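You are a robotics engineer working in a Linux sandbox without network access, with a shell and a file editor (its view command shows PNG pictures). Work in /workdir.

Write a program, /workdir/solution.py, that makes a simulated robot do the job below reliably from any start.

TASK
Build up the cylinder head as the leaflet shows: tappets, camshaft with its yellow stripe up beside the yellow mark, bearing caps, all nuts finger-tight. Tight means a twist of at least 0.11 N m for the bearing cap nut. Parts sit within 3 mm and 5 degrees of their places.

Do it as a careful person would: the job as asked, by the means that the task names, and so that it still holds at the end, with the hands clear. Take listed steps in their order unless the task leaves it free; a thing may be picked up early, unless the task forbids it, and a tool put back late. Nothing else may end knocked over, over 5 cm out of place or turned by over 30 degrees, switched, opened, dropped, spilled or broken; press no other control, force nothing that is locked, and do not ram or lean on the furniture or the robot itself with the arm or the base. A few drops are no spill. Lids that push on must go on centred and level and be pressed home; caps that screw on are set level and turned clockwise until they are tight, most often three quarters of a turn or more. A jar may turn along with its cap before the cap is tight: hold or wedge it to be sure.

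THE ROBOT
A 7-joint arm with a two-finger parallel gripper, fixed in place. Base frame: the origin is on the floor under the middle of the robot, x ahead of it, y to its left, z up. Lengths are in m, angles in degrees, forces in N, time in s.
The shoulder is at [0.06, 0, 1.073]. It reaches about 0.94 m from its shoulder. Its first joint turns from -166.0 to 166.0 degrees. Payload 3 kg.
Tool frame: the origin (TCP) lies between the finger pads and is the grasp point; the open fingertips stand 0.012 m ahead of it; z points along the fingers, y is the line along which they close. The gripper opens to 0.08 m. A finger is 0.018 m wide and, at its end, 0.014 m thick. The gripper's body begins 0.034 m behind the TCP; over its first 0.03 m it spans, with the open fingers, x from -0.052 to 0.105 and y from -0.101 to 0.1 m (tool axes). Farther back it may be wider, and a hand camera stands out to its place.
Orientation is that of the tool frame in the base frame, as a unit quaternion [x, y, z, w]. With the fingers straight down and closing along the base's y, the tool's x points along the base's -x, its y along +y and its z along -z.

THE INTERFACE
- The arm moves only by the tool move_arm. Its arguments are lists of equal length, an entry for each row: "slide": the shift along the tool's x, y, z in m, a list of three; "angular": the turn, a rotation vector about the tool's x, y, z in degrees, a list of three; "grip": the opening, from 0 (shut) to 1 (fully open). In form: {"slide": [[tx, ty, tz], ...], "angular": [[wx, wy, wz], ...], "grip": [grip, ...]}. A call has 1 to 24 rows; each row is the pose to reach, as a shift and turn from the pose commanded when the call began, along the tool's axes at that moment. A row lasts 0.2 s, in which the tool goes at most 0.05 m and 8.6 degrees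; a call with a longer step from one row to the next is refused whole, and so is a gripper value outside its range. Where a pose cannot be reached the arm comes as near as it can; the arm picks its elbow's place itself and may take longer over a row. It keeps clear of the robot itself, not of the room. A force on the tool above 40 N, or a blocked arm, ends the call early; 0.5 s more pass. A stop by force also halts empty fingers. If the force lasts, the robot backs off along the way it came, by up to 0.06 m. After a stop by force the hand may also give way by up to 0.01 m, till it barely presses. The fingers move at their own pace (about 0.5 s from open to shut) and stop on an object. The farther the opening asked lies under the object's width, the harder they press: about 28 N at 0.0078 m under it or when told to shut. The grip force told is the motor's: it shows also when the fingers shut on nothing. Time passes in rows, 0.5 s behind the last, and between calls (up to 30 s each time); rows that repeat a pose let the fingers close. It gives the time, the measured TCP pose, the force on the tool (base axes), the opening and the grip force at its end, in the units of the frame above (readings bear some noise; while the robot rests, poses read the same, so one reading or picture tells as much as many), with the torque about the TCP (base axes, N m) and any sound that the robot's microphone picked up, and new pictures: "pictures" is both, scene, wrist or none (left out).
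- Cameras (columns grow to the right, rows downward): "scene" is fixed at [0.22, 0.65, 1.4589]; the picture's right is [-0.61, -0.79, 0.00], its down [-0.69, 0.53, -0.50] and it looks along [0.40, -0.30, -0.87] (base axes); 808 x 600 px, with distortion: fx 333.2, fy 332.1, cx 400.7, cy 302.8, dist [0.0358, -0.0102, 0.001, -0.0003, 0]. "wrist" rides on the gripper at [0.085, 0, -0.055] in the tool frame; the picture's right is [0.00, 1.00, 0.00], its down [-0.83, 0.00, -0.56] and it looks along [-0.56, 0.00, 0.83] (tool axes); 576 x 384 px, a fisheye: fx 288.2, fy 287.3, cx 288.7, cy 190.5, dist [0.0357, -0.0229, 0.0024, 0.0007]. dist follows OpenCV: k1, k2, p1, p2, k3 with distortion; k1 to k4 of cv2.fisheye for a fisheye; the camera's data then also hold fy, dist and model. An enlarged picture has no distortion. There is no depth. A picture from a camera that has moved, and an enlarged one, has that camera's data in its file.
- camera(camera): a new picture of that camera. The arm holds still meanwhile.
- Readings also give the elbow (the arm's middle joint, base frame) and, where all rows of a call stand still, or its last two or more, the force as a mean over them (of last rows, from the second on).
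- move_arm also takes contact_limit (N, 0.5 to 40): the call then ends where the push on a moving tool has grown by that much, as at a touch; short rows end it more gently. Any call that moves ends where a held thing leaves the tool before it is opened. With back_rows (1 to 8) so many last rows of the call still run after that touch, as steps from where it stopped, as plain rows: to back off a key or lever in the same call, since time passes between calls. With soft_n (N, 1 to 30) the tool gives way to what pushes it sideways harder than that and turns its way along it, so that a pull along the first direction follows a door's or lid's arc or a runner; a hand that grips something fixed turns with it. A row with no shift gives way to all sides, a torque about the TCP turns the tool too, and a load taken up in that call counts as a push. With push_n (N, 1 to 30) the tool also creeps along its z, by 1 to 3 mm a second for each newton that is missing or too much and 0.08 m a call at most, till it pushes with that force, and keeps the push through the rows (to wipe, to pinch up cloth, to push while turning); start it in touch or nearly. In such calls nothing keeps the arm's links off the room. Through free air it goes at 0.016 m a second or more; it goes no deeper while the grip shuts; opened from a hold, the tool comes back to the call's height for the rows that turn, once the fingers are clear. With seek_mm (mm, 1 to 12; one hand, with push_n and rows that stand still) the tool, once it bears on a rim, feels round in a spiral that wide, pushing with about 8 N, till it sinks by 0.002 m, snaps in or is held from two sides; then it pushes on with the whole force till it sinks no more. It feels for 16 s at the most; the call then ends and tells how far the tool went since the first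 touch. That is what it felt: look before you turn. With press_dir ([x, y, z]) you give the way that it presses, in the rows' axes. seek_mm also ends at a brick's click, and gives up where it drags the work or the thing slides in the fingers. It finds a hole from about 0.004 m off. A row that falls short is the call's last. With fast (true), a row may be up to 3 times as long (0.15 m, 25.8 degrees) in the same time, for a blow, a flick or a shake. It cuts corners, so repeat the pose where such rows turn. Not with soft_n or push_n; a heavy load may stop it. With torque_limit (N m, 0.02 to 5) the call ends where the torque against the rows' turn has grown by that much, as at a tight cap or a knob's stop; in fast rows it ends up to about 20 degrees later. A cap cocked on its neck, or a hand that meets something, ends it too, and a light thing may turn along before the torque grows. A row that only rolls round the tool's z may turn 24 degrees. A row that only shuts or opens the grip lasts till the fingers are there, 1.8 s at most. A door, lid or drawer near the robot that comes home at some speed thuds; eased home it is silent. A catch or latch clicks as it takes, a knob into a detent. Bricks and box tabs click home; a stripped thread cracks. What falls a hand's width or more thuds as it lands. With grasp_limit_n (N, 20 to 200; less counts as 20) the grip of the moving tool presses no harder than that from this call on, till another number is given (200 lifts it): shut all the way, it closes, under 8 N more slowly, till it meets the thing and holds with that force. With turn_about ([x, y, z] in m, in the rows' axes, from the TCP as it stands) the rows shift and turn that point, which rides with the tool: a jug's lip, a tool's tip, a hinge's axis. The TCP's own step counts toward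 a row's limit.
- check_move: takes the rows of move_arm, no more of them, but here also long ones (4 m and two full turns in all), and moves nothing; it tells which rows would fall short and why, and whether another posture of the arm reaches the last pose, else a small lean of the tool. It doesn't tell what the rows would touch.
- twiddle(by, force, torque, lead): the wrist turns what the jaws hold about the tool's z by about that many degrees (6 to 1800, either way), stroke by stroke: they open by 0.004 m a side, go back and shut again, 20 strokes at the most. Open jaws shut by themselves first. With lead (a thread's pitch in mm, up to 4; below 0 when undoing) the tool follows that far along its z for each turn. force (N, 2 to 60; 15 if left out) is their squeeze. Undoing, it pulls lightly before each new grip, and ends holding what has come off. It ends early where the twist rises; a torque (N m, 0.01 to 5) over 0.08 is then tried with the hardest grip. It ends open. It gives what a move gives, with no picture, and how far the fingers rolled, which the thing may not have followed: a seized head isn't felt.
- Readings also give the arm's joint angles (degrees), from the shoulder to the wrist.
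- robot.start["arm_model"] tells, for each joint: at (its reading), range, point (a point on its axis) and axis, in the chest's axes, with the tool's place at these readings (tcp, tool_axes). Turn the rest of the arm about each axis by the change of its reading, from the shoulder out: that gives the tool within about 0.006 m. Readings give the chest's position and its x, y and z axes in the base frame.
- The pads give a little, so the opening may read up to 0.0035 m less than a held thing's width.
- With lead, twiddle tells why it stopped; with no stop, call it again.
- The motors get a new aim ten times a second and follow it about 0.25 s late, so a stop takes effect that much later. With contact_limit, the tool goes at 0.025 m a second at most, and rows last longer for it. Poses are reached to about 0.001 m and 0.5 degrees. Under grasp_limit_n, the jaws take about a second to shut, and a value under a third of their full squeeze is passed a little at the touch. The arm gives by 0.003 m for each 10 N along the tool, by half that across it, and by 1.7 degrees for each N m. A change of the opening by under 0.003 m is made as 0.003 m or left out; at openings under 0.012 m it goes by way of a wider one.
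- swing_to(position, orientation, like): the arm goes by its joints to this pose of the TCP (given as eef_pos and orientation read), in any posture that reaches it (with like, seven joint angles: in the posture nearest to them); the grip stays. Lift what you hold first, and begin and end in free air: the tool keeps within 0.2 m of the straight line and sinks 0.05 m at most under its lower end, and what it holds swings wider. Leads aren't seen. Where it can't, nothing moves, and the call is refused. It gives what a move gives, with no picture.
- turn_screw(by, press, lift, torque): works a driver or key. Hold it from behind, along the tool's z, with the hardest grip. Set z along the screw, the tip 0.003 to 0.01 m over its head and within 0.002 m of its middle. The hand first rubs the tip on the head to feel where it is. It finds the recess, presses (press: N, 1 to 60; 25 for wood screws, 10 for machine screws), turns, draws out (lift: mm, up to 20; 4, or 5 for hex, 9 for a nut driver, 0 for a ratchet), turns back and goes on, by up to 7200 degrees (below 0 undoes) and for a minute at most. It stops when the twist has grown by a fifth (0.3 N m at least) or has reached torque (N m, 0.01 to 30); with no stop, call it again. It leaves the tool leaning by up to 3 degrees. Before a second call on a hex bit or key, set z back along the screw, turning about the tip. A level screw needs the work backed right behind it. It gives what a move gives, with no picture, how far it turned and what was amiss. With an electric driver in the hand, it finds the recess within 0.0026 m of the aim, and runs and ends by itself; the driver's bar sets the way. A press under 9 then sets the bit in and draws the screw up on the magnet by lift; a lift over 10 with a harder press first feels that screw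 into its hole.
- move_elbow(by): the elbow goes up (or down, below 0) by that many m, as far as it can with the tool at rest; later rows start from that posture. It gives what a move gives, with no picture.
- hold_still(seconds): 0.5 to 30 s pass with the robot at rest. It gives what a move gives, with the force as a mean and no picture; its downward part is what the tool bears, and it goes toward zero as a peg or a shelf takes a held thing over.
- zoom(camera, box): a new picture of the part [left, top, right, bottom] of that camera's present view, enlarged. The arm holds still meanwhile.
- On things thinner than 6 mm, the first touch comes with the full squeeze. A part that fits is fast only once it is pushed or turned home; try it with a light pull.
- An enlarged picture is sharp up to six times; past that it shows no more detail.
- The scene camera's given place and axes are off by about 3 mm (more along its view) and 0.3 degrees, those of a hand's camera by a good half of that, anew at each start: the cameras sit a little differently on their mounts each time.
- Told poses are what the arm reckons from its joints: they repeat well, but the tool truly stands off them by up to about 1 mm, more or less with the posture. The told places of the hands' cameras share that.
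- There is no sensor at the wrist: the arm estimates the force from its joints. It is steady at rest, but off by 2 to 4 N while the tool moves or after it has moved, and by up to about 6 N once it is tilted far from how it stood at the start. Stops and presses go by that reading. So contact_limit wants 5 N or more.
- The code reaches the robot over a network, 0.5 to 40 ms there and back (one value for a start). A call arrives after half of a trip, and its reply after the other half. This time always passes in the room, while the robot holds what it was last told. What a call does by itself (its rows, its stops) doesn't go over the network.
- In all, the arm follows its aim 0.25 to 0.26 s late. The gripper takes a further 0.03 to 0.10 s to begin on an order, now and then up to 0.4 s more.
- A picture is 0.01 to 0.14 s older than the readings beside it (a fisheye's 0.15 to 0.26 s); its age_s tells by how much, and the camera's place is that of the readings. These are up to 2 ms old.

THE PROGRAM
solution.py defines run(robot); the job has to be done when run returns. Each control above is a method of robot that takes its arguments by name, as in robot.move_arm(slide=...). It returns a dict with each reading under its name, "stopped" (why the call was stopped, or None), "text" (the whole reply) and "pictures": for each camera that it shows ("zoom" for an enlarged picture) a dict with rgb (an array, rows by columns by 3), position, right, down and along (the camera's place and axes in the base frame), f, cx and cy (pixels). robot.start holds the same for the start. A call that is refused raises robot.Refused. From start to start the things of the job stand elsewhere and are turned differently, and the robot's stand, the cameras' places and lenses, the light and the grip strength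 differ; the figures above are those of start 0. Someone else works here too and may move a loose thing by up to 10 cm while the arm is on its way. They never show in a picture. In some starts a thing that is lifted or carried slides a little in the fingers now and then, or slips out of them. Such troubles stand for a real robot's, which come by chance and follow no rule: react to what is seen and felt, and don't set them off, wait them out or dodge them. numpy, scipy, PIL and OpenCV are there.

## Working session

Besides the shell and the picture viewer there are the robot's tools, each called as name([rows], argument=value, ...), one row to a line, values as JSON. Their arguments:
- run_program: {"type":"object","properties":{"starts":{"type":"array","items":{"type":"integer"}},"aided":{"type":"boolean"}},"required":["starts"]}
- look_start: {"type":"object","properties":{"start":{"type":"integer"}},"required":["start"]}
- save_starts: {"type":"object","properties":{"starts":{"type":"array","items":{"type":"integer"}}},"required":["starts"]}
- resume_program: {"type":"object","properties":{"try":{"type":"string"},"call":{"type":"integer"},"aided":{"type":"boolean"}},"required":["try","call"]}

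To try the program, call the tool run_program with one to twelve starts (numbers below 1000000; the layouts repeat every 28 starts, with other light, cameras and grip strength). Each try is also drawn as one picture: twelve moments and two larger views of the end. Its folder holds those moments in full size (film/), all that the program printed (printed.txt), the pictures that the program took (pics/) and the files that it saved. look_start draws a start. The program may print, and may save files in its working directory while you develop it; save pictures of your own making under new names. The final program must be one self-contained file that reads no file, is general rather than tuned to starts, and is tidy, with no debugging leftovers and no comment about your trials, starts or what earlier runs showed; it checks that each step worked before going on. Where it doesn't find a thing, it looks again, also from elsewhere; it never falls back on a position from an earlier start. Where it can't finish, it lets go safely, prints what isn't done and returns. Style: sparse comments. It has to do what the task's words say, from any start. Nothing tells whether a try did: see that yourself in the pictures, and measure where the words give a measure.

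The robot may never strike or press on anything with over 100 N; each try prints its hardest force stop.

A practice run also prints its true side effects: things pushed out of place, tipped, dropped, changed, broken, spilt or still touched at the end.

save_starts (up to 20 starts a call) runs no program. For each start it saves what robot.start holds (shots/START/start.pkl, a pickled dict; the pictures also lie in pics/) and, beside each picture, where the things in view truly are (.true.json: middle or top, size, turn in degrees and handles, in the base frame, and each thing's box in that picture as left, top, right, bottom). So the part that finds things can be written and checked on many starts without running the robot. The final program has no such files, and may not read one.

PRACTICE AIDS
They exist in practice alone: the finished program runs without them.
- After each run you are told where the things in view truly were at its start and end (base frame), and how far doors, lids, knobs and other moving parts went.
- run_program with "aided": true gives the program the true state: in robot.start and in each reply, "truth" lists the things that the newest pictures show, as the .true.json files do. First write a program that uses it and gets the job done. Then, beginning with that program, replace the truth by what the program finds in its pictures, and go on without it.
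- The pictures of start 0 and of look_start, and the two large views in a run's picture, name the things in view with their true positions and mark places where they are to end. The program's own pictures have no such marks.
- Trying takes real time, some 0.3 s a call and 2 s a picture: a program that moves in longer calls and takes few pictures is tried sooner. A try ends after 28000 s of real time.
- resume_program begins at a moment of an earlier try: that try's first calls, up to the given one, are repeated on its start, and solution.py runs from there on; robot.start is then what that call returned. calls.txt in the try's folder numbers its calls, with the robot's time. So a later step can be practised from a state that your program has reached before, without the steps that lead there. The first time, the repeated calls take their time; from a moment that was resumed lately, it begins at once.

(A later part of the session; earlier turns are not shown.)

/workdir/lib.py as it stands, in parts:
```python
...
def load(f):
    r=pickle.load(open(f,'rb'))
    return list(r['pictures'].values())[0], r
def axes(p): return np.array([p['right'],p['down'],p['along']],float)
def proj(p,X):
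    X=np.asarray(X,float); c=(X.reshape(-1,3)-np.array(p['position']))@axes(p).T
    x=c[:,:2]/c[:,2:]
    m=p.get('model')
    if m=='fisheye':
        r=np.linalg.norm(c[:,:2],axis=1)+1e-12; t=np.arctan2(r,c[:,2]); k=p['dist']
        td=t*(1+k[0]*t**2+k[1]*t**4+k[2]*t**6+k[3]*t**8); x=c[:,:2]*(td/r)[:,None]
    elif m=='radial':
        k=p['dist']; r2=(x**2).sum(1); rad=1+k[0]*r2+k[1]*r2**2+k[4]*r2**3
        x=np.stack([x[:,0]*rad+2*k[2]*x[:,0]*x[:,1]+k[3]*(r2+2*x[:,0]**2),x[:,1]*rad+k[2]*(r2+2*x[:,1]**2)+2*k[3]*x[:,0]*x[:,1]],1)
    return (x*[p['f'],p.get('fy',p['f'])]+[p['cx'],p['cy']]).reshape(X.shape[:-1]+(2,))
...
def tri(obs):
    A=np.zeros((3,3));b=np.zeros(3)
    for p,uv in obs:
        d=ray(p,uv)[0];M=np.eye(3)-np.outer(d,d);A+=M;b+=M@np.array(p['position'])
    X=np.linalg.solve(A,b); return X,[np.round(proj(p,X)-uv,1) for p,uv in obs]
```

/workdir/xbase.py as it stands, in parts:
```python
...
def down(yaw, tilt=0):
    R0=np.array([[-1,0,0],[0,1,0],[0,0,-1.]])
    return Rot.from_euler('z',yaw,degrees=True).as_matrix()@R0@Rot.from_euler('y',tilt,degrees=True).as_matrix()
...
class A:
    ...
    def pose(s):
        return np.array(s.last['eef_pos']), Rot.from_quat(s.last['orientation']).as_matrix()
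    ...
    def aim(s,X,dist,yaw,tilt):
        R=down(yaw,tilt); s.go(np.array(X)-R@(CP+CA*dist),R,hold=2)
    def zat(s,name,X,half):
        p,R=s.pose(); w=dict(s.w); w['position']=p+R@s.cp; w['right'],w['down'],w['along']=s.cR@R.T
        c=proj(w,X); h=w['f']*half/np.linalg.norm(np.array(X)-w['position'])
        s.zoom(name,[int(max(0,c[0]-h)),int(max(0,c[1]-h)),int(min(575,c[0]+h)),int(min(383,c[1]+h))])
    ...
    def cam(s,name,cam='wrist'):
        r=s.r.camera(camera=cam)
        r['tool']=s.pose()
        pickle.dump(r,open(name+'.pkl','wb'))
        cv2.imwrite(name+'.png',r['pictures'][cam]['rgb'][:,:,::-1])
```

View /workdir/v/c.png

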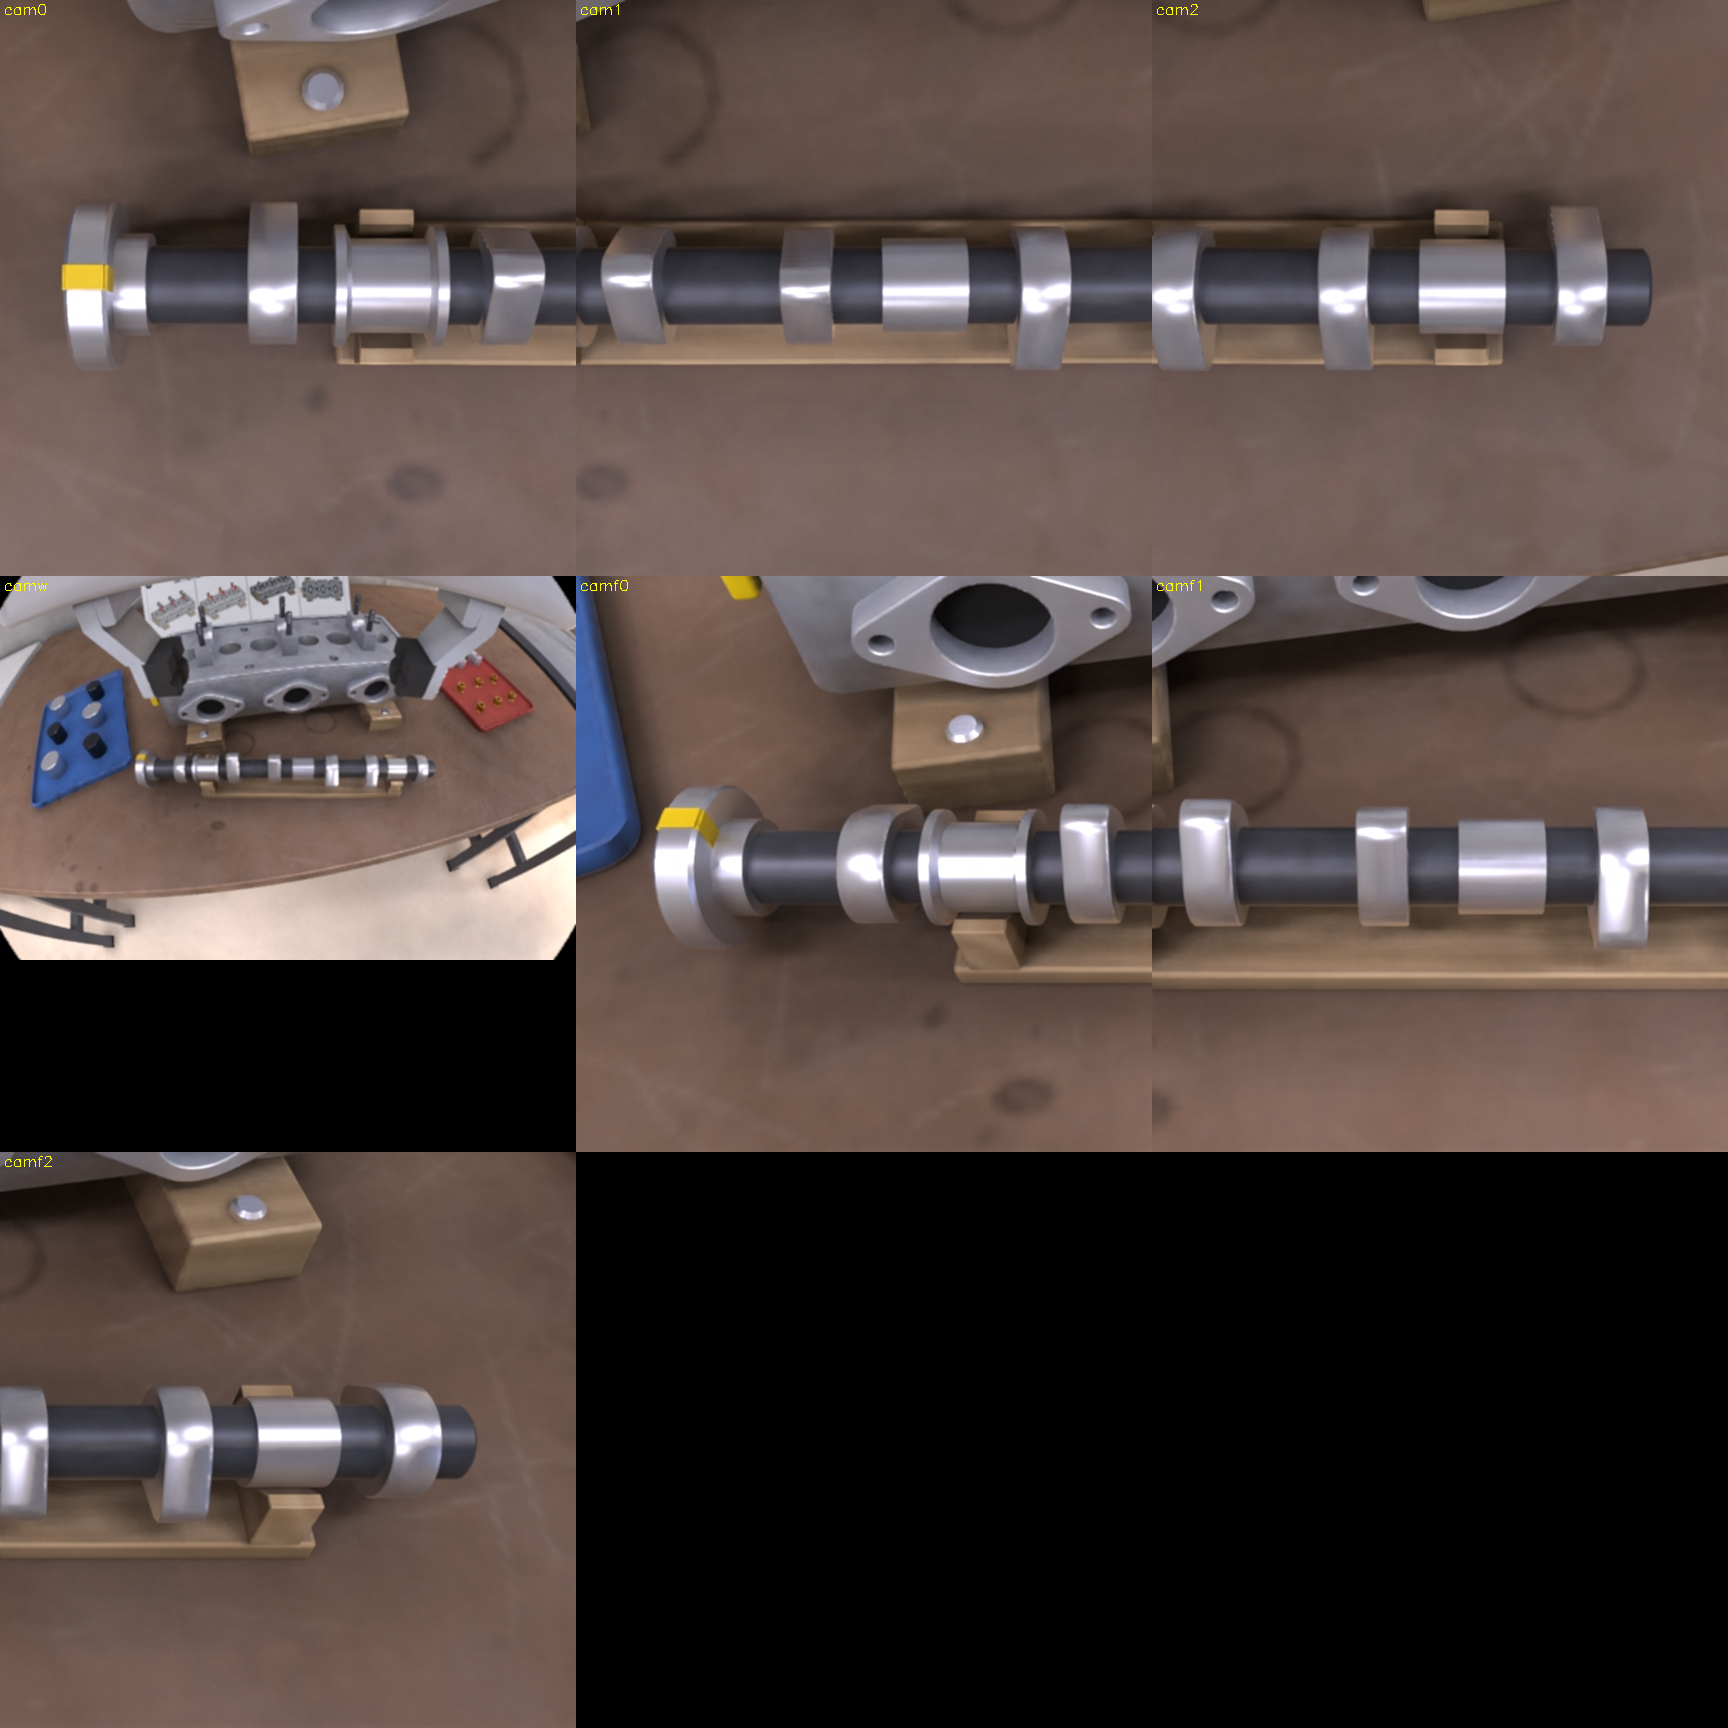

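View /workdir/v/b.png

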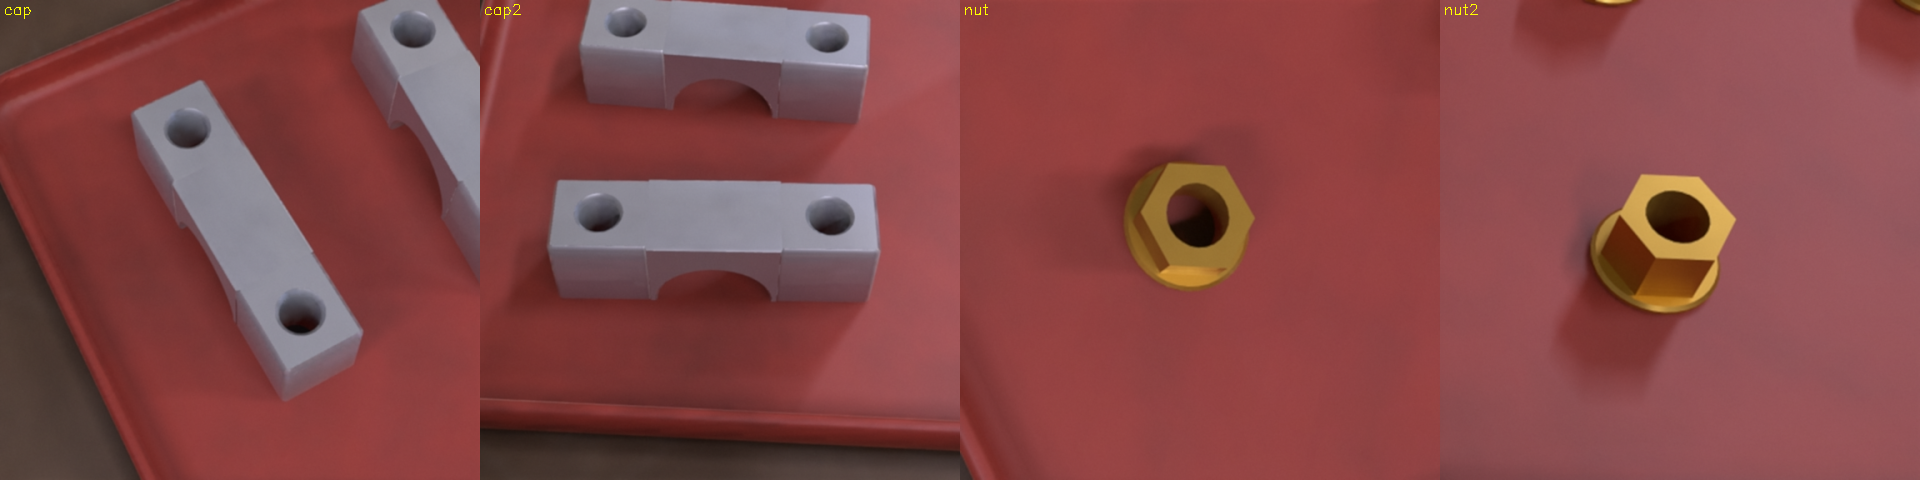

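```bash
cd /workdir; cat > stat.py <<'E'
import json,numpy as np
for i in range(28):
    t=json.load(open(f'shots/{i}/pics/000_scene.true.json'))['things']
    o=''
    for key in ('tappet','camshaft','cap','nut'):
        xs=[x for x in t if x['name'].endswith(key)]
        d=[np.hypot(x['centre'][0]-.06,x['centre'][1]) for x in xs]
        c=np.mean([x['centre'] for x in xs],0)
        az=np.degrees(np.arctan2(c[1],c[0]-.06))
        o+=f'{key} {min(d):.2f}-{max(d):.3f} az{az:4.0f} yaw{xs[0]["yaw"]:5.0f} z{c[2]:.3f}| '
    print(i,o,[ (x['name'],x['centre']) for x in t if not x['name'].endswith(('tappet','camshaft','cap','nut'))], set(x['tilt'] for x in t))
E
mv stat.py st_.py; python3 st_.py
```

```text
0 tappet 0.70-0.848 az  74 yaw  -28 z0.757| camshaft 0.54-0.537 az  52 yaw  -55 z0.769| cap 0.77-0.833 az  24 yaw  -31 z0.754| nut 0.66-0.770 az  19 yaw  -33 z0.749|  [] {0}
1 tappet 0.60-0.755 az  72 yaw  -45 z0.757| camshaft 0.49-0.487 az  49 yaw  -37 z0.769| cap 0.78-0.818 az  28 yaw  -39 z0.754| nut 0.66-0.745 az  25 yaw  -41 z0.749|  [] {0}
2 tappet 0.68-0.822 az  28 yaw -108 z0.757| camshaft 0.49-0.492 az   6 yaw  -92 z0.769| cap 0.71-0.784 az -27 yaw  -68 z0.754| nut 0.62-0.734 az -33 yaw  -70 z0.749|  [] {0}
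3 tappet 0.68-0.817 az  87 yaw   -8 z0.757| camshaft 0.35-0.354 az  66 yaw  -45 z0.769| cap 0.61-0.614 az  33 yaw  -56 z0.754| nut 0.48-0.535 az  34 yaw  -58 z0.749|  [] {0}
4 tappet 0.68-0.821 az  77 yaw  -15 z0.757| camshaft 0.40-0.398 az  53 yaw  -49 z0.769| cap 0.69-0.727 az  18 yaw  -52 z0.754| nut 0.57-0.653 az  15 yaw  -54 z0.749|  [] {0}
5 tappet 0.58-0.720 az  44 yaw -101 z0.757| camshaft 0.41-0.406 az  14 yaw  -85 z0.769| cap 0.69-0.738 az -15 yaw  -74 z0.754| nut 0.57-0.672 az -19 yaw  -76 z0.749|  [] {0}
6 tappet 0.56-0.710 az  68 yaw  -43 z0.757| camshaft 0.38-0.383 az  45 yaw  -53 z0.769| cap 0.69-0.710 az  17 yaw  -63 z0.754| nut 0.57-0.632 az  16 yaw  -65 z0.749|  [] {0}
7 tappet 0.68-0.814 az  72 yaw  -73 z0.757| camshaft 0.54-0.543 az  45 yaw  -40 z0.769| cap 0.75-0.785 az  19 yaw  -49 z0.754| nut 0.62-0.713 az  16 yaw  -51 z0.749|  [] {0}
8 tappet 0.66-0.803 az  88 yaw  -50 z0.757| camshaft 0.35-0.348 az  62 yaw  -39 z0.769| cap 0.64-0.666 az  31 yaw  -44 z0.754| nut 0.51-0.590 az  29 yaw  -46 z0.749|  [] {0}
9 tappet 0.62-0.776 az  78 yaw  -36 z0.757| camshaft 0.51-0.505 az  51 yaw  -35 z0.769| cap 0.70-0.730 az  22 yaw  -52 z0.754| nut 0.57-0.655 az  19 yaw  -54 z0.749|  [] {0}
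10 tappet 0.64-0.778 az  75 yaw  -71 z0.757| camshaft 0.54-0.541 az  49 yaw  -41 z0.769| cap 0.83-0.870 az  26 yaw  -42 z0.754| nut 0.71-0.797 az  23 yaw  -44 z0.749|  [] {0}
11 tappet 0.60-0.746 az  81 yaw  -57 z0.757| camshaft 0.39-0.386 az  61 yaw  -46 z0.769| cap 0.57-0.644 az  20 yaw  -26 z0.754| nut 0.48-0.591 az  12 yaw  -28 z0.749|  [] {0}
12 tappet 0.65-0.803 az  74 yaw  -41 z0.757| camshaft 0.45-0.452 az  47 yaw  -35 z0.769| cap 0.74-0.763 az  19 yaw  -59 z0.754| nut 0.62-0.685 az  18 yaw  -61 z0.749|  [] {0}
13 tappet 0.62-0.721 az  48 yaw -117 z0.757| camshaft 0.40-0.404 az  25 yaw  -94 z0.769| cap 0.61-0.648 az -20 yaw  -89 z0.754| nut 0.49-0.576 az -23 yaw  -91 z0.749|  [] {0}
14 tappet 0.69-0.840 az  76 yaw  -31 z0.757| camshaft 0.49-0.486 az  61 yaw  -44 z0.769| cap 0.74-0.794 az  33 yaw  -27 z0.754| nut 0.63-0.727 az  28 yaw  -20 z0.749|  [('camshaft rest', [0.309, 0.413, 0.754])] {0}
15 tappet 0.64-0.791 az  79 yaw  -30 z0.757| camshaft 0.47-0.474 az  56 yaw  -35 z0.769| cap 0.69-0.768 az  20 yaw  -18 z0.754| nut 0.60-0.722 az  13 yaw  -20 z0.749|  [] {0}
16 tappet 0.71-0.857 az  84 yaw  -56 z0.757| camshaft 0.51-0.514 az  62 yaw  -52 z0.769| cap 0.75-0.756 az  28 yaw  -60 z0.754| nut 0.62-0.677 az  28 yaw  -62 z0.749|  [] {0}
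17 tappet 0.68-0.838 az  86 yaw  -34 z0.757| camshaft 0.47-0.472 az  68 yaw  -49 z0.769| cap 0.58-0.611 az  32 yaw  -37 z0.754| nut 0.45-0.540 az  28 yaw  -39 z0.749|  [] {0}
18 tappet 0.66-0.811 az  79 yaw  -43 z0.757| camshaft 0.43-0.433 az  62 yaw  -45 z0.769| cap 0.72-0.759 az  32 yaw  -35 z0.754| nut 0.60-0.687 az  29 yaw  -37 z0.749|  [] {0}
19 tappet 0.70-0.854 az  72 yaw  -37 z0.757| camshaft 0.48-0.477 az  63 yaw  -42 z0.769| cap 0.76-0.790 az  26 yaw  -46 z0.754| nut 0.63-0.715 az  24 yaw  -48 z0.749|  [] {0}
20 tappet 0.62-0.727 az  84 yaw  -79 z0.757| camshaft 0.39-0.392 az  57 yaw  -43 z0.769| cap 0.65-0.681 az  20 yaw  -50 z0.754| nut 0.52-0.607 az  17 yaw  -52 z0.749|  [] {0}
21 tappet 0.64-0.784 az  85 yaw  -53 z0.757| camshaft 0.37-0.365 az  67 yaw  -40 z0.769| cap 0.70-0.732 az  26 yaw  -42 z0.754| nut 0.57-0.659 az  23 yaw  -44 z0.749|  [] {0}
22 tappet 0.45-0.599 az  78 yaw  -57 z0.757| camshaft 0.37-0.373 az  38 yaw  -43 z0.769| cap 0.66-0.705 az  16 yaw  -48 z0.754| nut 0.54-0.637 az  11 yaw  -50 z0.749|  [] {0}
23 tappet 0.51-0.664 az  80 yaw  -49 z0.757| camshaft 0.42-0.424 az  42 yaw  -35 z0.769| cap 0.72-0.778 az  15 yaw  -40 z0.754| nut 0.61-0.716 az  10 yaw  -42 z0.749|  [] {0}
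24 tappet 0.70-0.844 az  71 yaw  -15 z0.757| camshaft 0.49-0.487 az  47 yaw  -52 z0.769| cap 0.79-0.810 az  22 yaw  -57 z0.754| nut 0.66-0.732 az  20 yaw  -59 z0.749|  [] {0}
25 tappet 0.69-0.842 az  74 yaw  -45 z0.757| camshaft 0.41-0.406 az  48 yaw  -47 z0.769| cap 0.60-0.658 az  16 yaw  -41 z0.754| nut 0.49-0.594 az  10 yaw  -43 z0.749|  [] {0}
26 tappet 0.68-0.826 az  37 yaw -105 z0.757| camshaft 0.51-0.505 az  16 yaw  -78 z0.769| cap 0.82-0.841 az -19 yaw  -94 z0.754| nut 0.69-0.702 az -19 yaw  -87 z0.749|  [] {0}
27 tappet 0.57-0.710 az  78 yaw  -64 z0.757| camshaft 0.39-0.393 az  48 yaw  -48 z0.769| cap 0.64-0.686 az  20 yaw  -45 z0.754| nut 0.52-0.615 az  16 yaw  -47 z0.749|  [] {0}
```

```bash
cd /workdir; cat > meas.py <<'E'
from lib import *
from scipy.ndimage import map_coordinates
from scipy.optimize import least_squares
d='runs/005_start0/'
H=np.array([0.5173,0.5173,0.833]); u=np.array([1,-1,0])/2**.5; v=np.array([1,1,0])/2**.5
def ortho(p,O,u,v,hx,hy,res):
    xs=np.arange(-hx,hx,res); ys=np.arange(hy,-hy,-res)
    X=O+xs[None,:,None]*u+ys[:,None,None]*v
    uv=proj(p,X).astype(np.float32)
    return cv2.remap(p['rgb'],uv[...,0],uv[...,1],cv2.INTER_LINEAR)[:,:,::-1].copy()
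def gridl(im,hx,hy,res,st=0.01):
    for x in np.arange(-round(hx/st),round(hx/st)+1)*st:
        c=int(round((x+hx)/res)); cv2.line(im,(c,0),(c,8),(0,255,0),1); cv2.putText(im,f'{x*1000:.0f}',(c-10,20),0,0.35,(0,255,0),1)
    return im
if __name__=='__main__':
    ims=[]
    for n in ['top0','top1','top2']:
        p,_=load(d+n+'.pkl'); ims.append(ortho(p,H,u,v,0.16,0.07,0.0002))
    im=ims[0].copy(); im[:,560:]=ims[1][:,560:]; im[:,1060:]=ims[2][:,1060:]
    C=np.array([0.39,0.424,0.769]); cu=np.array([np.cos(np.radians(-55)),np.sin(np.radians(-55)),0]); cv=np.cross([0,0,1],cu)
    ims=[]
    for n in ['cam0','cam1','cam2']:
        p,_=load(d+n+'.pkl'); ims.append(ortho(p,C,cu,cv,0.17,0.03,0.0002))
    im2=ims[0].copy(); im2[:,570:]=ims[1][:,570:]; im2[:,1130:]=ims[2][:,1130:]
    im=cv2.copyMakeBorder(gridl(im,.16,.07,.0002),0,0,50,50,0)
    cv2.imwrite('v/a.png',np.vstack([im,gridl(im2,.17,.03,.0002)]))
E
python3 meas.py
```

```text
(no output)
```

View /workdir/v/a.png

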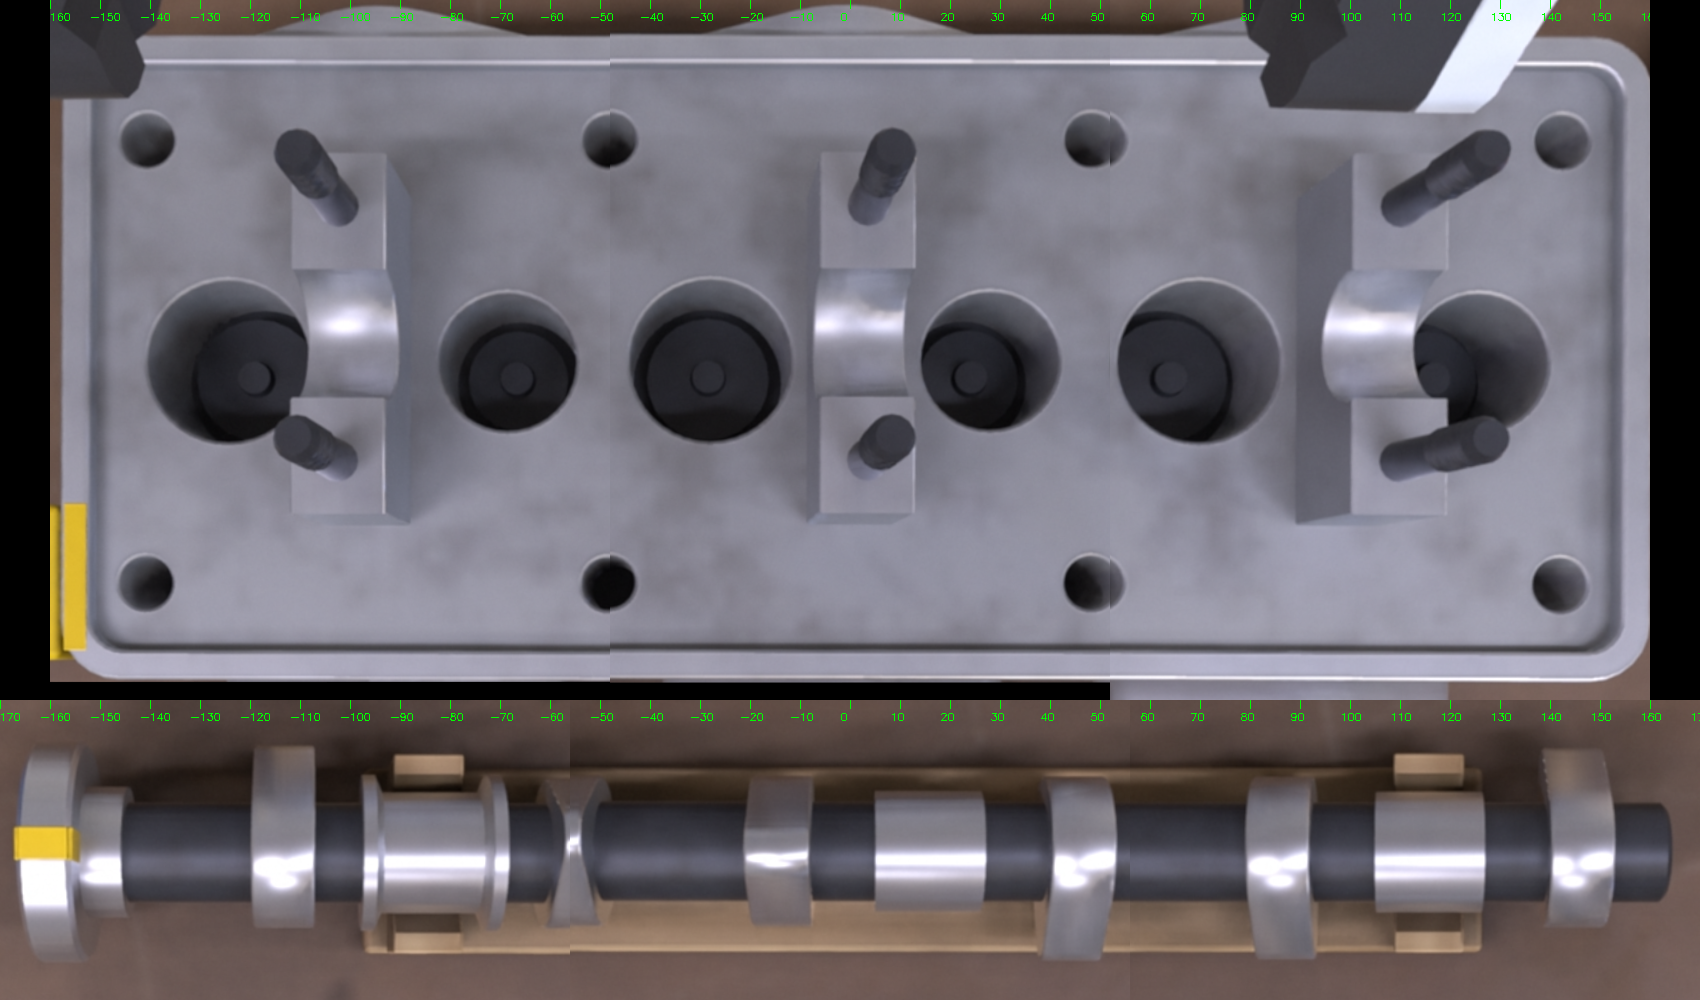

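```bash
cd /workdir; cat > meas2.py <<'E'
from lib import *
from scipy.ndimage import map_coordinates, gaussian_filter1d
from scipy.optimize import least_squares
import sys
d='runs/005_start0/'
views=[load(d+n+'.pkl') for n in ['top0','top1','top2','front','end']]
H=np.array([0.5173,0.5173,0.831]); u=np.array([1,-1,0])/2**.5; v=np.array([1,1,0])/2**.5
# radial profile of the bore in top1 and front
from meas import ortho
ims=[]
for k,x in ((1,-0.028),(1,0.028),(3,-0.028),(4,0.126)):
    p=views[k][0]
    ims.append(ortho(p,H+u*x,u,v,0.022,0.022,0.0001))
ims2=[]
for k,x,y in ((1,-0.049,.045),(1,0.049,-.045),(3,-0.049,-.045),(4,0.143,.045)):
    p=views[k][0]
    ims2.append(ortho(p,H+u*x+v*y,u,v,0.011,0.011,0.00005))
cv2.imwrite('v/a.png',np.vstack([np.hstack(ims),np.hstack(ims2)]))
f=lambda x,y,i,j:(575-(x-576*i),575-(y-576*j))
P=[x[0] for x in views]
def T(name,*o):
    X,e=tri([(P[k],f(x,y,k%3,k//3)) for k,x,y in o]); D=X-H; print(name,np.round([D@u*1e3,D@v*1e3,X[2]*1e3],1),[list(a) for a in e])
T('saddle corner',(1,828,432),(3,249,922))
T('saddle corner',(1,908,432),(3,327,922))
T('saddle3 corner',(2,1479,424),(4,1023,916))
T('saddle3 corner',(2,1403,424),(4,1021,856))
T('stud top',(1,884,366),(3,288,797))
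T('stud3 top',(2,1506,366),(4,990,796))
T('hole',(1,649,490),(3,70,1032))
T('hole',(1,1060,490),(3,505,1033))
T('hole',(2,1571,479),(4,1083,1122))
T('valve tip',(2,1463,320),(4,870,1086))
T('valve tip',(1,733,318),(3,181,927))
E
python3 meas2.py
```

```text
saddle corner [ -8.  -34.5 850.2] [[np.float64(0.2), np.float64(0.1)], [np.float64(-0.2), np.float64(0.0)]]
saddle corner [  9.4 -34.6 850.5] [[np.float64(1.3), np.float64(-0.2)], [np.float64(-1.3), np.float64(0.3)]]
saddle3 corner [ 1.130e+02 -6.000e-01  8.534e+02] [[np.float64(-12.6), np.float64(139.0)], [np.float64(162.6), np.float64(-1.6)]]
saddle3 corner [9.560e+01 2.000e-01 8.514e+02] [[np.float64(-12.7), np.float64(140.4)], [np.float64(157.2), np.float64(-2.1)]]
stud top [ 3.000e-01 -2.400e+01  8.775e+02] [[np.float64(-0.8), np.float64(0.2)], [np.float64(0.7), np.float64(-0.2)]]
stud3 top [1.033e+02 4.000e-01 8.776e+02] [[np.float64(-3.7), np.float64(111.3)], [np.float64(124.2), np.float64(-11.7)]]
hole [-48.9 -46.4 825.4] [[np.float64(1.3), np.float64(-0.3)], [np.float64(-1.5), np.float64(0.3)]]
hole [ 50.5 -46.3 825.4] [[np.float64(1.1), np.float64(-0.0)], [np.float64(-1.2), np.float64(0.2)]]
hole [149.   -2.6 841.6] [[np.float64(-35.8), np.float64(175.9)], [np.float64(232.3), np.float64(24.4)]]
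valve tip [1.307e+02 8.000e-01 8.076e+02] [[np.float64(0.7), np.float64(3.2)], [np.float64(4.0), np.float64(-0.8)]]
valve tip [-2.800e+01 -8.000e-01  8.094e+02] [[np.float64(1.4), np.float64(-0.3)], [np.float64(-1.4), np.float64(0.3)]]
```

View /workdir/v/a.png

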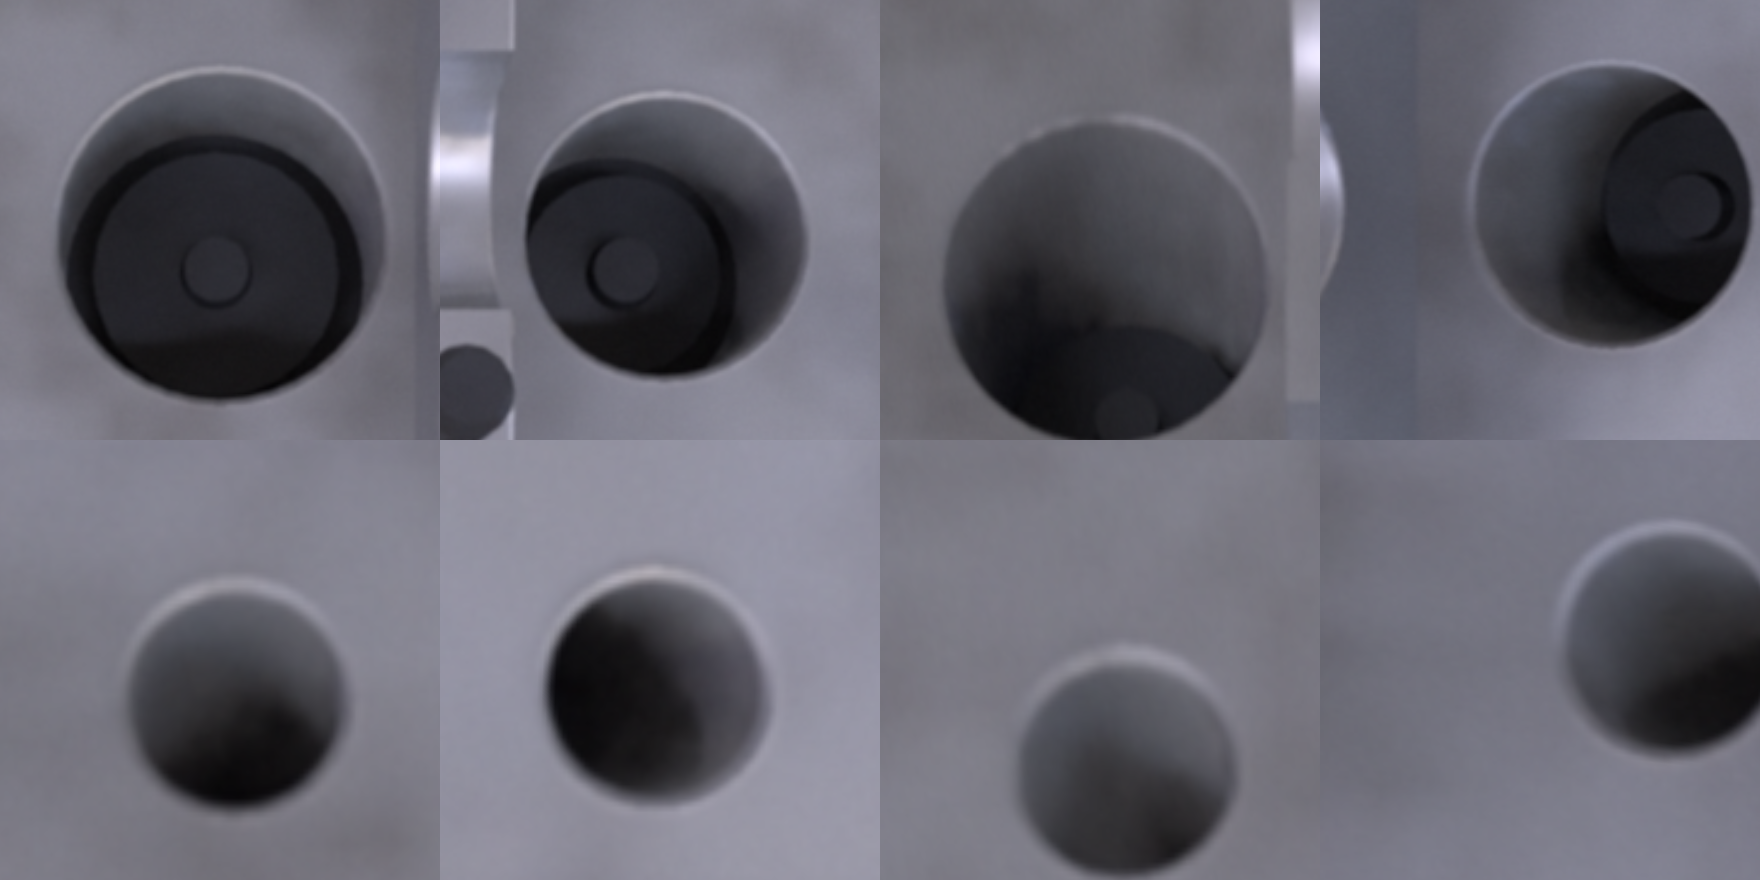

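```bash
cd /workdir; cat > ba.py <<'E'
from lib import *
from scipy.ndimage import map_coordinates, gaussian_filter1d
from scipy.optimize import least_squares
def corr(p,he):
    q=dict(p); A=axes(p); U,_,V=np.linalg.svd(A); A=U@V
    q['position']=np.array(p['position'])+he[:3]@A
    q['right'],q['down'],q['along']=Rot.from_rotvec(he[3:]).as_matrix().T@A
    return q
def edges(p,P,N,span,sign=1):
    g=p['rgb'].astype(np.float32).mean(2)
    s=np.linspace(-span,span,41)
    uv=proj(p,P[:,None]+N[:,None]*s[None,:,None])
    ok=(uv.min((1,2))>2)&(uv[...,0].max(1)<g.shape[1]-3)&(uv[...,1].max(1)<g.shape[0]-3)
    pr=map_coordinates(g,[uv[...,1],uv[...,0]],order=1)
    gr=gaussian_filter1d(pr,1.0,axis=1,order=1)*sign
    k=gr[:,1:-1].argmax(1)+1; i=np.arange(len(k))
    a,b,c=gr[i,k-1],gr[i,k],gr[i,k+1]
    off=np.clip((a-c)/(2*(a-2*b+c)-1e-9),-.5,.5)
    t=s[k]+off*(s[1]-s[0])
    ok&=(b>0.3)&(k>1)&(k<39)
    return proj(p,P+N*t[:,None]),ok,b
def circles(m):
    p,b,rl,rs,hx1,hx2,hy,rh=m
    c=[(-p-b,0,rl),(-p+b,0,rs),(-b,0,rl),(b,0,rs),(p-b,0,rl),(p+b,0,rs)]
    c+=[(x,y,rh) for x in (-hx1,-hx2,hx2,hx1) for y in (-hy,hy)]
    return np.array(c)
A=np.linspace(0,2*np.pi,40,endpoint=False); E=np.c_[np.cos(A),np.sin(A),0*A]
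def pts(h,m):
    c=circles(m); R=Rot.from_euler('z',h[3]).as_matrix()
    P=(np.c_[c[:,:2],0*c[:,0]][:,None]+c[:,2,None,None]*E).reshape(-1,3)@R.T+h[:3]
    return P,np.tile(E,(len(c),1))@R.T
def fit(views,h,m,freehe=True,freem=True,spans=(.005,.003,.0015,.001,.001)):
    he=np.zeros(6)
    for span in spans:
        P,N=pts(h,m); obs=[]
        for p in views:
            q=corr(p,he); uv,ok,b=edges(q,P,N,span); 
            T=np.cross([0,0,1],N); t=proj(q,P+T*1e-4)-proj(q,P); n=np.c_[-t[:,1],t[:,0]]; n/=np.linalg.norm(n,axis=1)[:,None]
            sc=np.linalg.norm(P-q['position'],axis=1)/p['f']*1000
            obs.append((uv[ok],n[ok],ok,sc[ok]))
        def res(x,parts=False):
            P,N=pts(x[:4],x[10:]); r=[]
            for p,(uv,n,ok,sc) in zip(views,obs):
                r.append(((proj(corr(p,x[4:10]),P[ok])-uv)*n).sum(1)*sc)
            if parts: return r
            return np.concatenate(r+[x[4:7]/(0.002 if freehe else 1e-7)*0.1,x[7:10]/(0.003 if freehe else 1e-7)*0.1,(x[10:]-m)*(1 if freem else 1e6)])
        s=least_squares(res,np.r_[h,he,m],loss='cauchy',f_scale=span*100,x_scale=1e-3)
        h,he,m=s.x[:4],s.x[4:10],s.x[10:]
    print('h',np.round(h[:3]*1e3,2),np.degrees(h[3]).round(3),'he',np.round(he[:3]*1e3,2),np.degrees(he[3:]).round(3),'m',np.round(m*1e3,2),[ (len(r),round(float(np.median(abs(r))),3)) for r in res(s.x,True)])
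    return h,he,m
if __name__=='__main__':
    d='runs/005_start0/'
    views=[load(d+n+'.pkl')[0] for n in ['top0','top1','top2','front','end','endw']]+[load('runs/004_start0/'+n+'.pkl')[0] for n in ['x_a1','x_c1','x_c3']]
    h=np.array([0.5173,0.5173,0.828,-np.pi/4]); m=np.array([98,28,16.7,14.2,144,49.5,45.5,5.5])/1e3
    h,he,m=fit(views,h,m)
    fit(views,h,m,False)
    pickle.dump((h,he,m),open('fit0.pkl','wb'))
E
python3 ba.py
```

```text
h [523.4  518.09 838.22] -44.904 he [-3.36  4.46 -6.94] [-0.629  0.058 -0.209] m [ 98.17  28.46  16.43  13.96 143.23  49.14  45.11   5.39] [(253, 0.238), (279, 0.245), (243, 0.283), (28, 0.643), (264, 0.217), (475, 0.381), (551, 0.433), (514, 0.228), (238, 0.084)]
h [520.81 516.82 839.84] -44.861 he [ 0.  0. -0.] [-0.  0. -0.] m [ 98.97  27.81  16.79  14.23 141.13  47.21  48.81   5.35] [(129, 0.316), (106, 0.481), (91, 0.485), (54, 0.346), (46, 0.349), (86, 0.493), (251, 0.503), (190, 0.783), (78, 0.519)]
```

```bash
cd /workdir; cp xbase.py solution.py; cat >> solution.py <<'E'
class B(A):
    def __init__(s,robot):
        A.__init__(s,robot); s.cmd=s.pose()
    def go(s,p,R=None,step=0.045,hold=0,**k):
        p0,R0=s.cmd
        if R is None: R=R0
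        d=R0.T@(np.array(p)-p0); w=Rot.from_matrix(R0.T@R).as_rotvec(degrees=True)
        n=int(max(1,np.ceil(np.linalg.norm(d)/step),np.ceil(np.linalg.norm(w)/8)))
        n=min(n,24-hold)
        f=np.r_[np.arange(1,n+1)/n,np.ones(hold)]
        s.last=s.r.move_arm(slide=[list(map(float,d*a)) for a in f],angular=[list(map(float,w*a)) for a in f],grip=[s.g]*len(f),**k)
        s.cmd=(np.array(p),R)
        s.err()
    def err(s):
        p,R=s.pose()
        print(s.last['time_s'],'err',np.round((p-s.cmd[0])*1e3,1),Rot.from_matrix(R@s.cmd[1].T).as_rotvec(degrees=True).round(2),s.last['joint angles'],s.last['wrist_force'],'reach' in s.last['text'])
def run(robot):
    a=B(robot)
    H=np.array([0.5173,0.5173,0.828])
    a.go([0.48,0.48,1.05],down(45,0))
    for k,(yaw,tilt,dist) in enumerate([(45,0,.3),(45,12,.27),(45,-12,.27),(0,0,.27),(-45,0,.27),(45,0,.22),(90,0,.27),(135,0,.27),(180,10,.27),(225,25,.3),(225,5,.25)]):
        a.aim(H,dist,yaw,tilt)
        a.zat(f'h{k}',H,0.15)
        if k in (0,4):
            a.last=robot.hold_still(seconds=1); a.err()
            a.zat(f'g{k}',H,0.15)
        if k==5:
            a.cam('w5')
            p,R=a.cmd
            for d in ([.0003,0,0],[.0006,0,0],[.001,0,0],[.002,0,0],[.001,0,0],[0,0,0],[0,.0005,0],[0,.001,0],[0,0,0],[0,0,-.02],[0,0,0]):
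                print(d);a.go(p+d,R,hold=1)
E
```

```text
(no output)
```

run_program(starts=[0])

```text
start 0: the program ran to its end; ended at 38 s after 39 calls; force stops 0; side effects: none; picture: runs/006_start0/film.png
truly, at the start (base frame, m): large silver tappet middle [0.213, 0.701, 0.757], turned -28.0 degrees; small black tappet middle [0.277, 0.666, 0.757], turned -28.0 degrees; large silver tappet middle [0.309, 0.726, 0.757], turned -28.0 degrees; small black tappet middle [0.246, 0.76, 0.757], turned -28.0 degrees; large silver tappet middle [0.278, 0.82, 0.757], turned -28.0 degrees; small black tappet middle [0.341, 0.786, 0.757], turned -28.0 degrees; camshaft middle [0.39, 0.424, 0.769], turned -55.0 degrees; bearing cap middle [0.747, 0.356, 0.754], turned -31.0 degrees; bearing cap middle [0.792, 0.327, 0.754], turned -36.0 degrees; bearing cap middle [0.838, 0.298, 0.754], turned -32.0 degrees; bearing cap nut middle [0.704, 0.289, 0.749], turned -33.0 degrees; bearing cap nut middle [0.677, 0.247, 0.749], turned -24.0 degrees; bearing cap nut middle [0.749, 0.26, 0.749], turned -16.0 degrees; bearing cap nut middle [0.722, 0.218, 0.749], turned -7.0 degrees; bearing cap nut middle [0.795, 0.231, 0.749], turned 1.0 degrees; bearing cap nut middle [0.767, 0.189, 0.749], turned 10.0 degrees
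truly, at the end (base frame, m): large silver tappet middle [0.213, 0.701, 0.757], turned -28.0 degrees; small black tappet middle [0.277, 0.666, 0.757], turned -28.0 degrees; large silver tappet middle [0.309, 0.726, 0.757], turned -28.0 degrees; small black tappet middle [0.246, 0.76, 0.757], turned -28.0 degrees; large silver tappet middle [0.278, 0.82, 0.757], turned -28.0 degrees; small black tappet middle [0.341, 0.786, 0.757], turned -28.0 degrees; camshaft middle [0.39, 0.424, 0.769], turned -55.0 degrees; bearing cap middle [0.747, 0.356, 0.754], turned -31.0 degrees; bearing cap middle [0.792, 0.327, 0.754], turned -36.0 degrees; bearing cap middle [0.838, 0.298, 0.754], turned -32.0 degrees; bearing cap nut middle [0.704, 0.289, 0.749], turned -33.0 degrees; bearing cap nut middle [0.677, 0.247, 0.749], turned -24.0 degrees; bearing cap nut middle [0.749, 0.26, 0.749], turned -16.0 degrees; bearing cap nut middle [0.722, 0.218, 0.749], turned -7.0 degrees; bearing cap nut middle [0.795, 0.231, 0.749], turned 1.0 degrees; bearing cap nut middle [0.767, 0.189, 0.749], turned 10.0 degrees
76, 3)
14.0 err [-0.1  0.  -0.3] [-0.11  0.04  0.23] [46.8, 30.6, 9.0, 86.7, -5.1, 63.2, 101.7] [0.4, -0.3, -0.4] False
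g4 [129, 31, 448, 351] 415.0 (576, 576, 3)
17.3 err [-0.5  0.2 -0.5] [ 0.04 -0.11  0.03] [29.5, 26.3, 21.7, 102.1, -11.7, 53.8, 11.0] [-0.4, 0.1, -0.7] False
h5 [91, 0, 484, 383] 294.2 (576, 576, 3)
[0.0003, 0, 0]
18.3 err [ 0.1 -0.6 -0.4] [0.   0.   0.03] [29.4, 26.3, 21.7, 102.1, -11.7, 53.8, 10.9] [-0.8, 0.0, -0.9] False
[0.0006, 0, 0]
19.2 err [-0.3 -0.6 -0.4] [0.   0.   0.03] [29.4, 26.3, 21.7, 102.1, -11.7, 53.8, 10.9] [-0.7, 0.0, -0.9] False
[0.001, 0, 0]
20.1 err [-0.2 -0.1 -0.2] [0.   0.   0.03] [29.4, 26.4, 21.7, 101.9, -11.7, 53.9, 10.9] [-0.9, -0.1, 0.0] False
[0.002, 0, 0]
21.0 err [ 0.2  0.3 -0.2] [0.   0.   0.03] [29.4, 26.6, 21.6, 101.6, -11.8, 54.0, 10.8] [-0.9, -0.3, -0.2] False
[0.001, 0, 0]
21.9 err [-0.4 -0.1 -0. ] [ 0.04 -0.11  0.03] [29.4, 26.4, 21.7, 101.9, -11.7, 53.9, 10.9] [-0.5, 0.4, 0.0] False
[0, 0, 0]
22.8 err [-0.  -0.1 -0.4] [ 0.04 -0.11  0.03] [29.4, 26.3, 21.7, 102.1, -11.7, 53.8, 11.0] [0.4, 0.3, 0.1] False
[0, 0.0005, 0]
23.7 err [-0.  -0.6 -0.4] [0.   0.   0.03] [29.4, 26.3, 21.7, 102.1, -11.7, 53.8, 11.0] [0.4, 0.3, 0.1] False
[0, 0.001, 0]
24.6 err [-0.3  0.4 -0.4] [0.   0.   0.03] [29.6, 26.4, 21.7, 101.8, -11.8, 53.9, 11.1] [-0.2, -0.4, -0.5] False
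[0, 0, 0]
25.6 err [-0.2 -0.1 -0.4] [ 0.04 -0.11  0.03] [29.4, 26.3, 21.7, 102.1, -11.7, 53.8, 11.0] [-0.7, -0.2, -0.4] False
[0, 0, -0.02]
26.5 err [-0.   0.3  0.4] [ 0.04 -0.11  0.03] [29.8, 27.8, 21.2, 102.7, -12.5, 51.7, 11.4] [0.7, -0.6, 0.2] False
[0, 0, 0]
27.4 err [-0.5 -0.  -0. ] [ 0.04 -0.11  0.03] [29.5, 26.2, 21.7, 102.1, -11.7, 53.8, 11.0] [-0.3, 1.1, -0.4] False
29.5 err [-0.2 -0.2 -0. ] [-0.32  0.    0.  ] [19.3, 22.6, 28.4, 102.2, -12.6, 58.6, -37.4] [0.1, 0.7, -0.8] False
h6 [129, 33, 448, 352] 416.6 (576, 576, 3)
31.6 err [ 0.3 -0.  -0. ] [-0.17  0.19 -0.03] [16.4, 33.1, 33.3, 88.5, -19.3, 64.5, -81.1] [-0.4, -0.4, -0.4] False
h7 [128, 32, 448, 351] 415.7 (576, 576, 3)
33.8 err [-0.1 -0.1 -0.3] [ 0.01  0.36 -0.11] [18.4, 35.1, 37.6, 87.3, -32.3, 60.9, -115.0] [-0.1, 0.3, 0.6] False
h8 [128, 30, 449, 350] 414.0 (576, 576, 3)
35.9 err [ 0.1  0.1 -0.4] [-0.13 -0.18 -0.12] [1.5, 23.5, 50.5, 110.2, -35.2, 33.1, -153.1] [0.6, 0.3, -0.8] False
h9 [144, 47, 432, 335] 483.4 (576, 576, 3)
37.5 err [ 0.1  0.1 -0.7] [-0.04 -0.1  -0.04] [16.0, 43.8, 44.8, 81.1, -33.7, 63.3, -159.5] [-0.5, 0.8, 0.0] False
h10 [115, 19, 461, 365] 365.5 (576, 576, 3)
```

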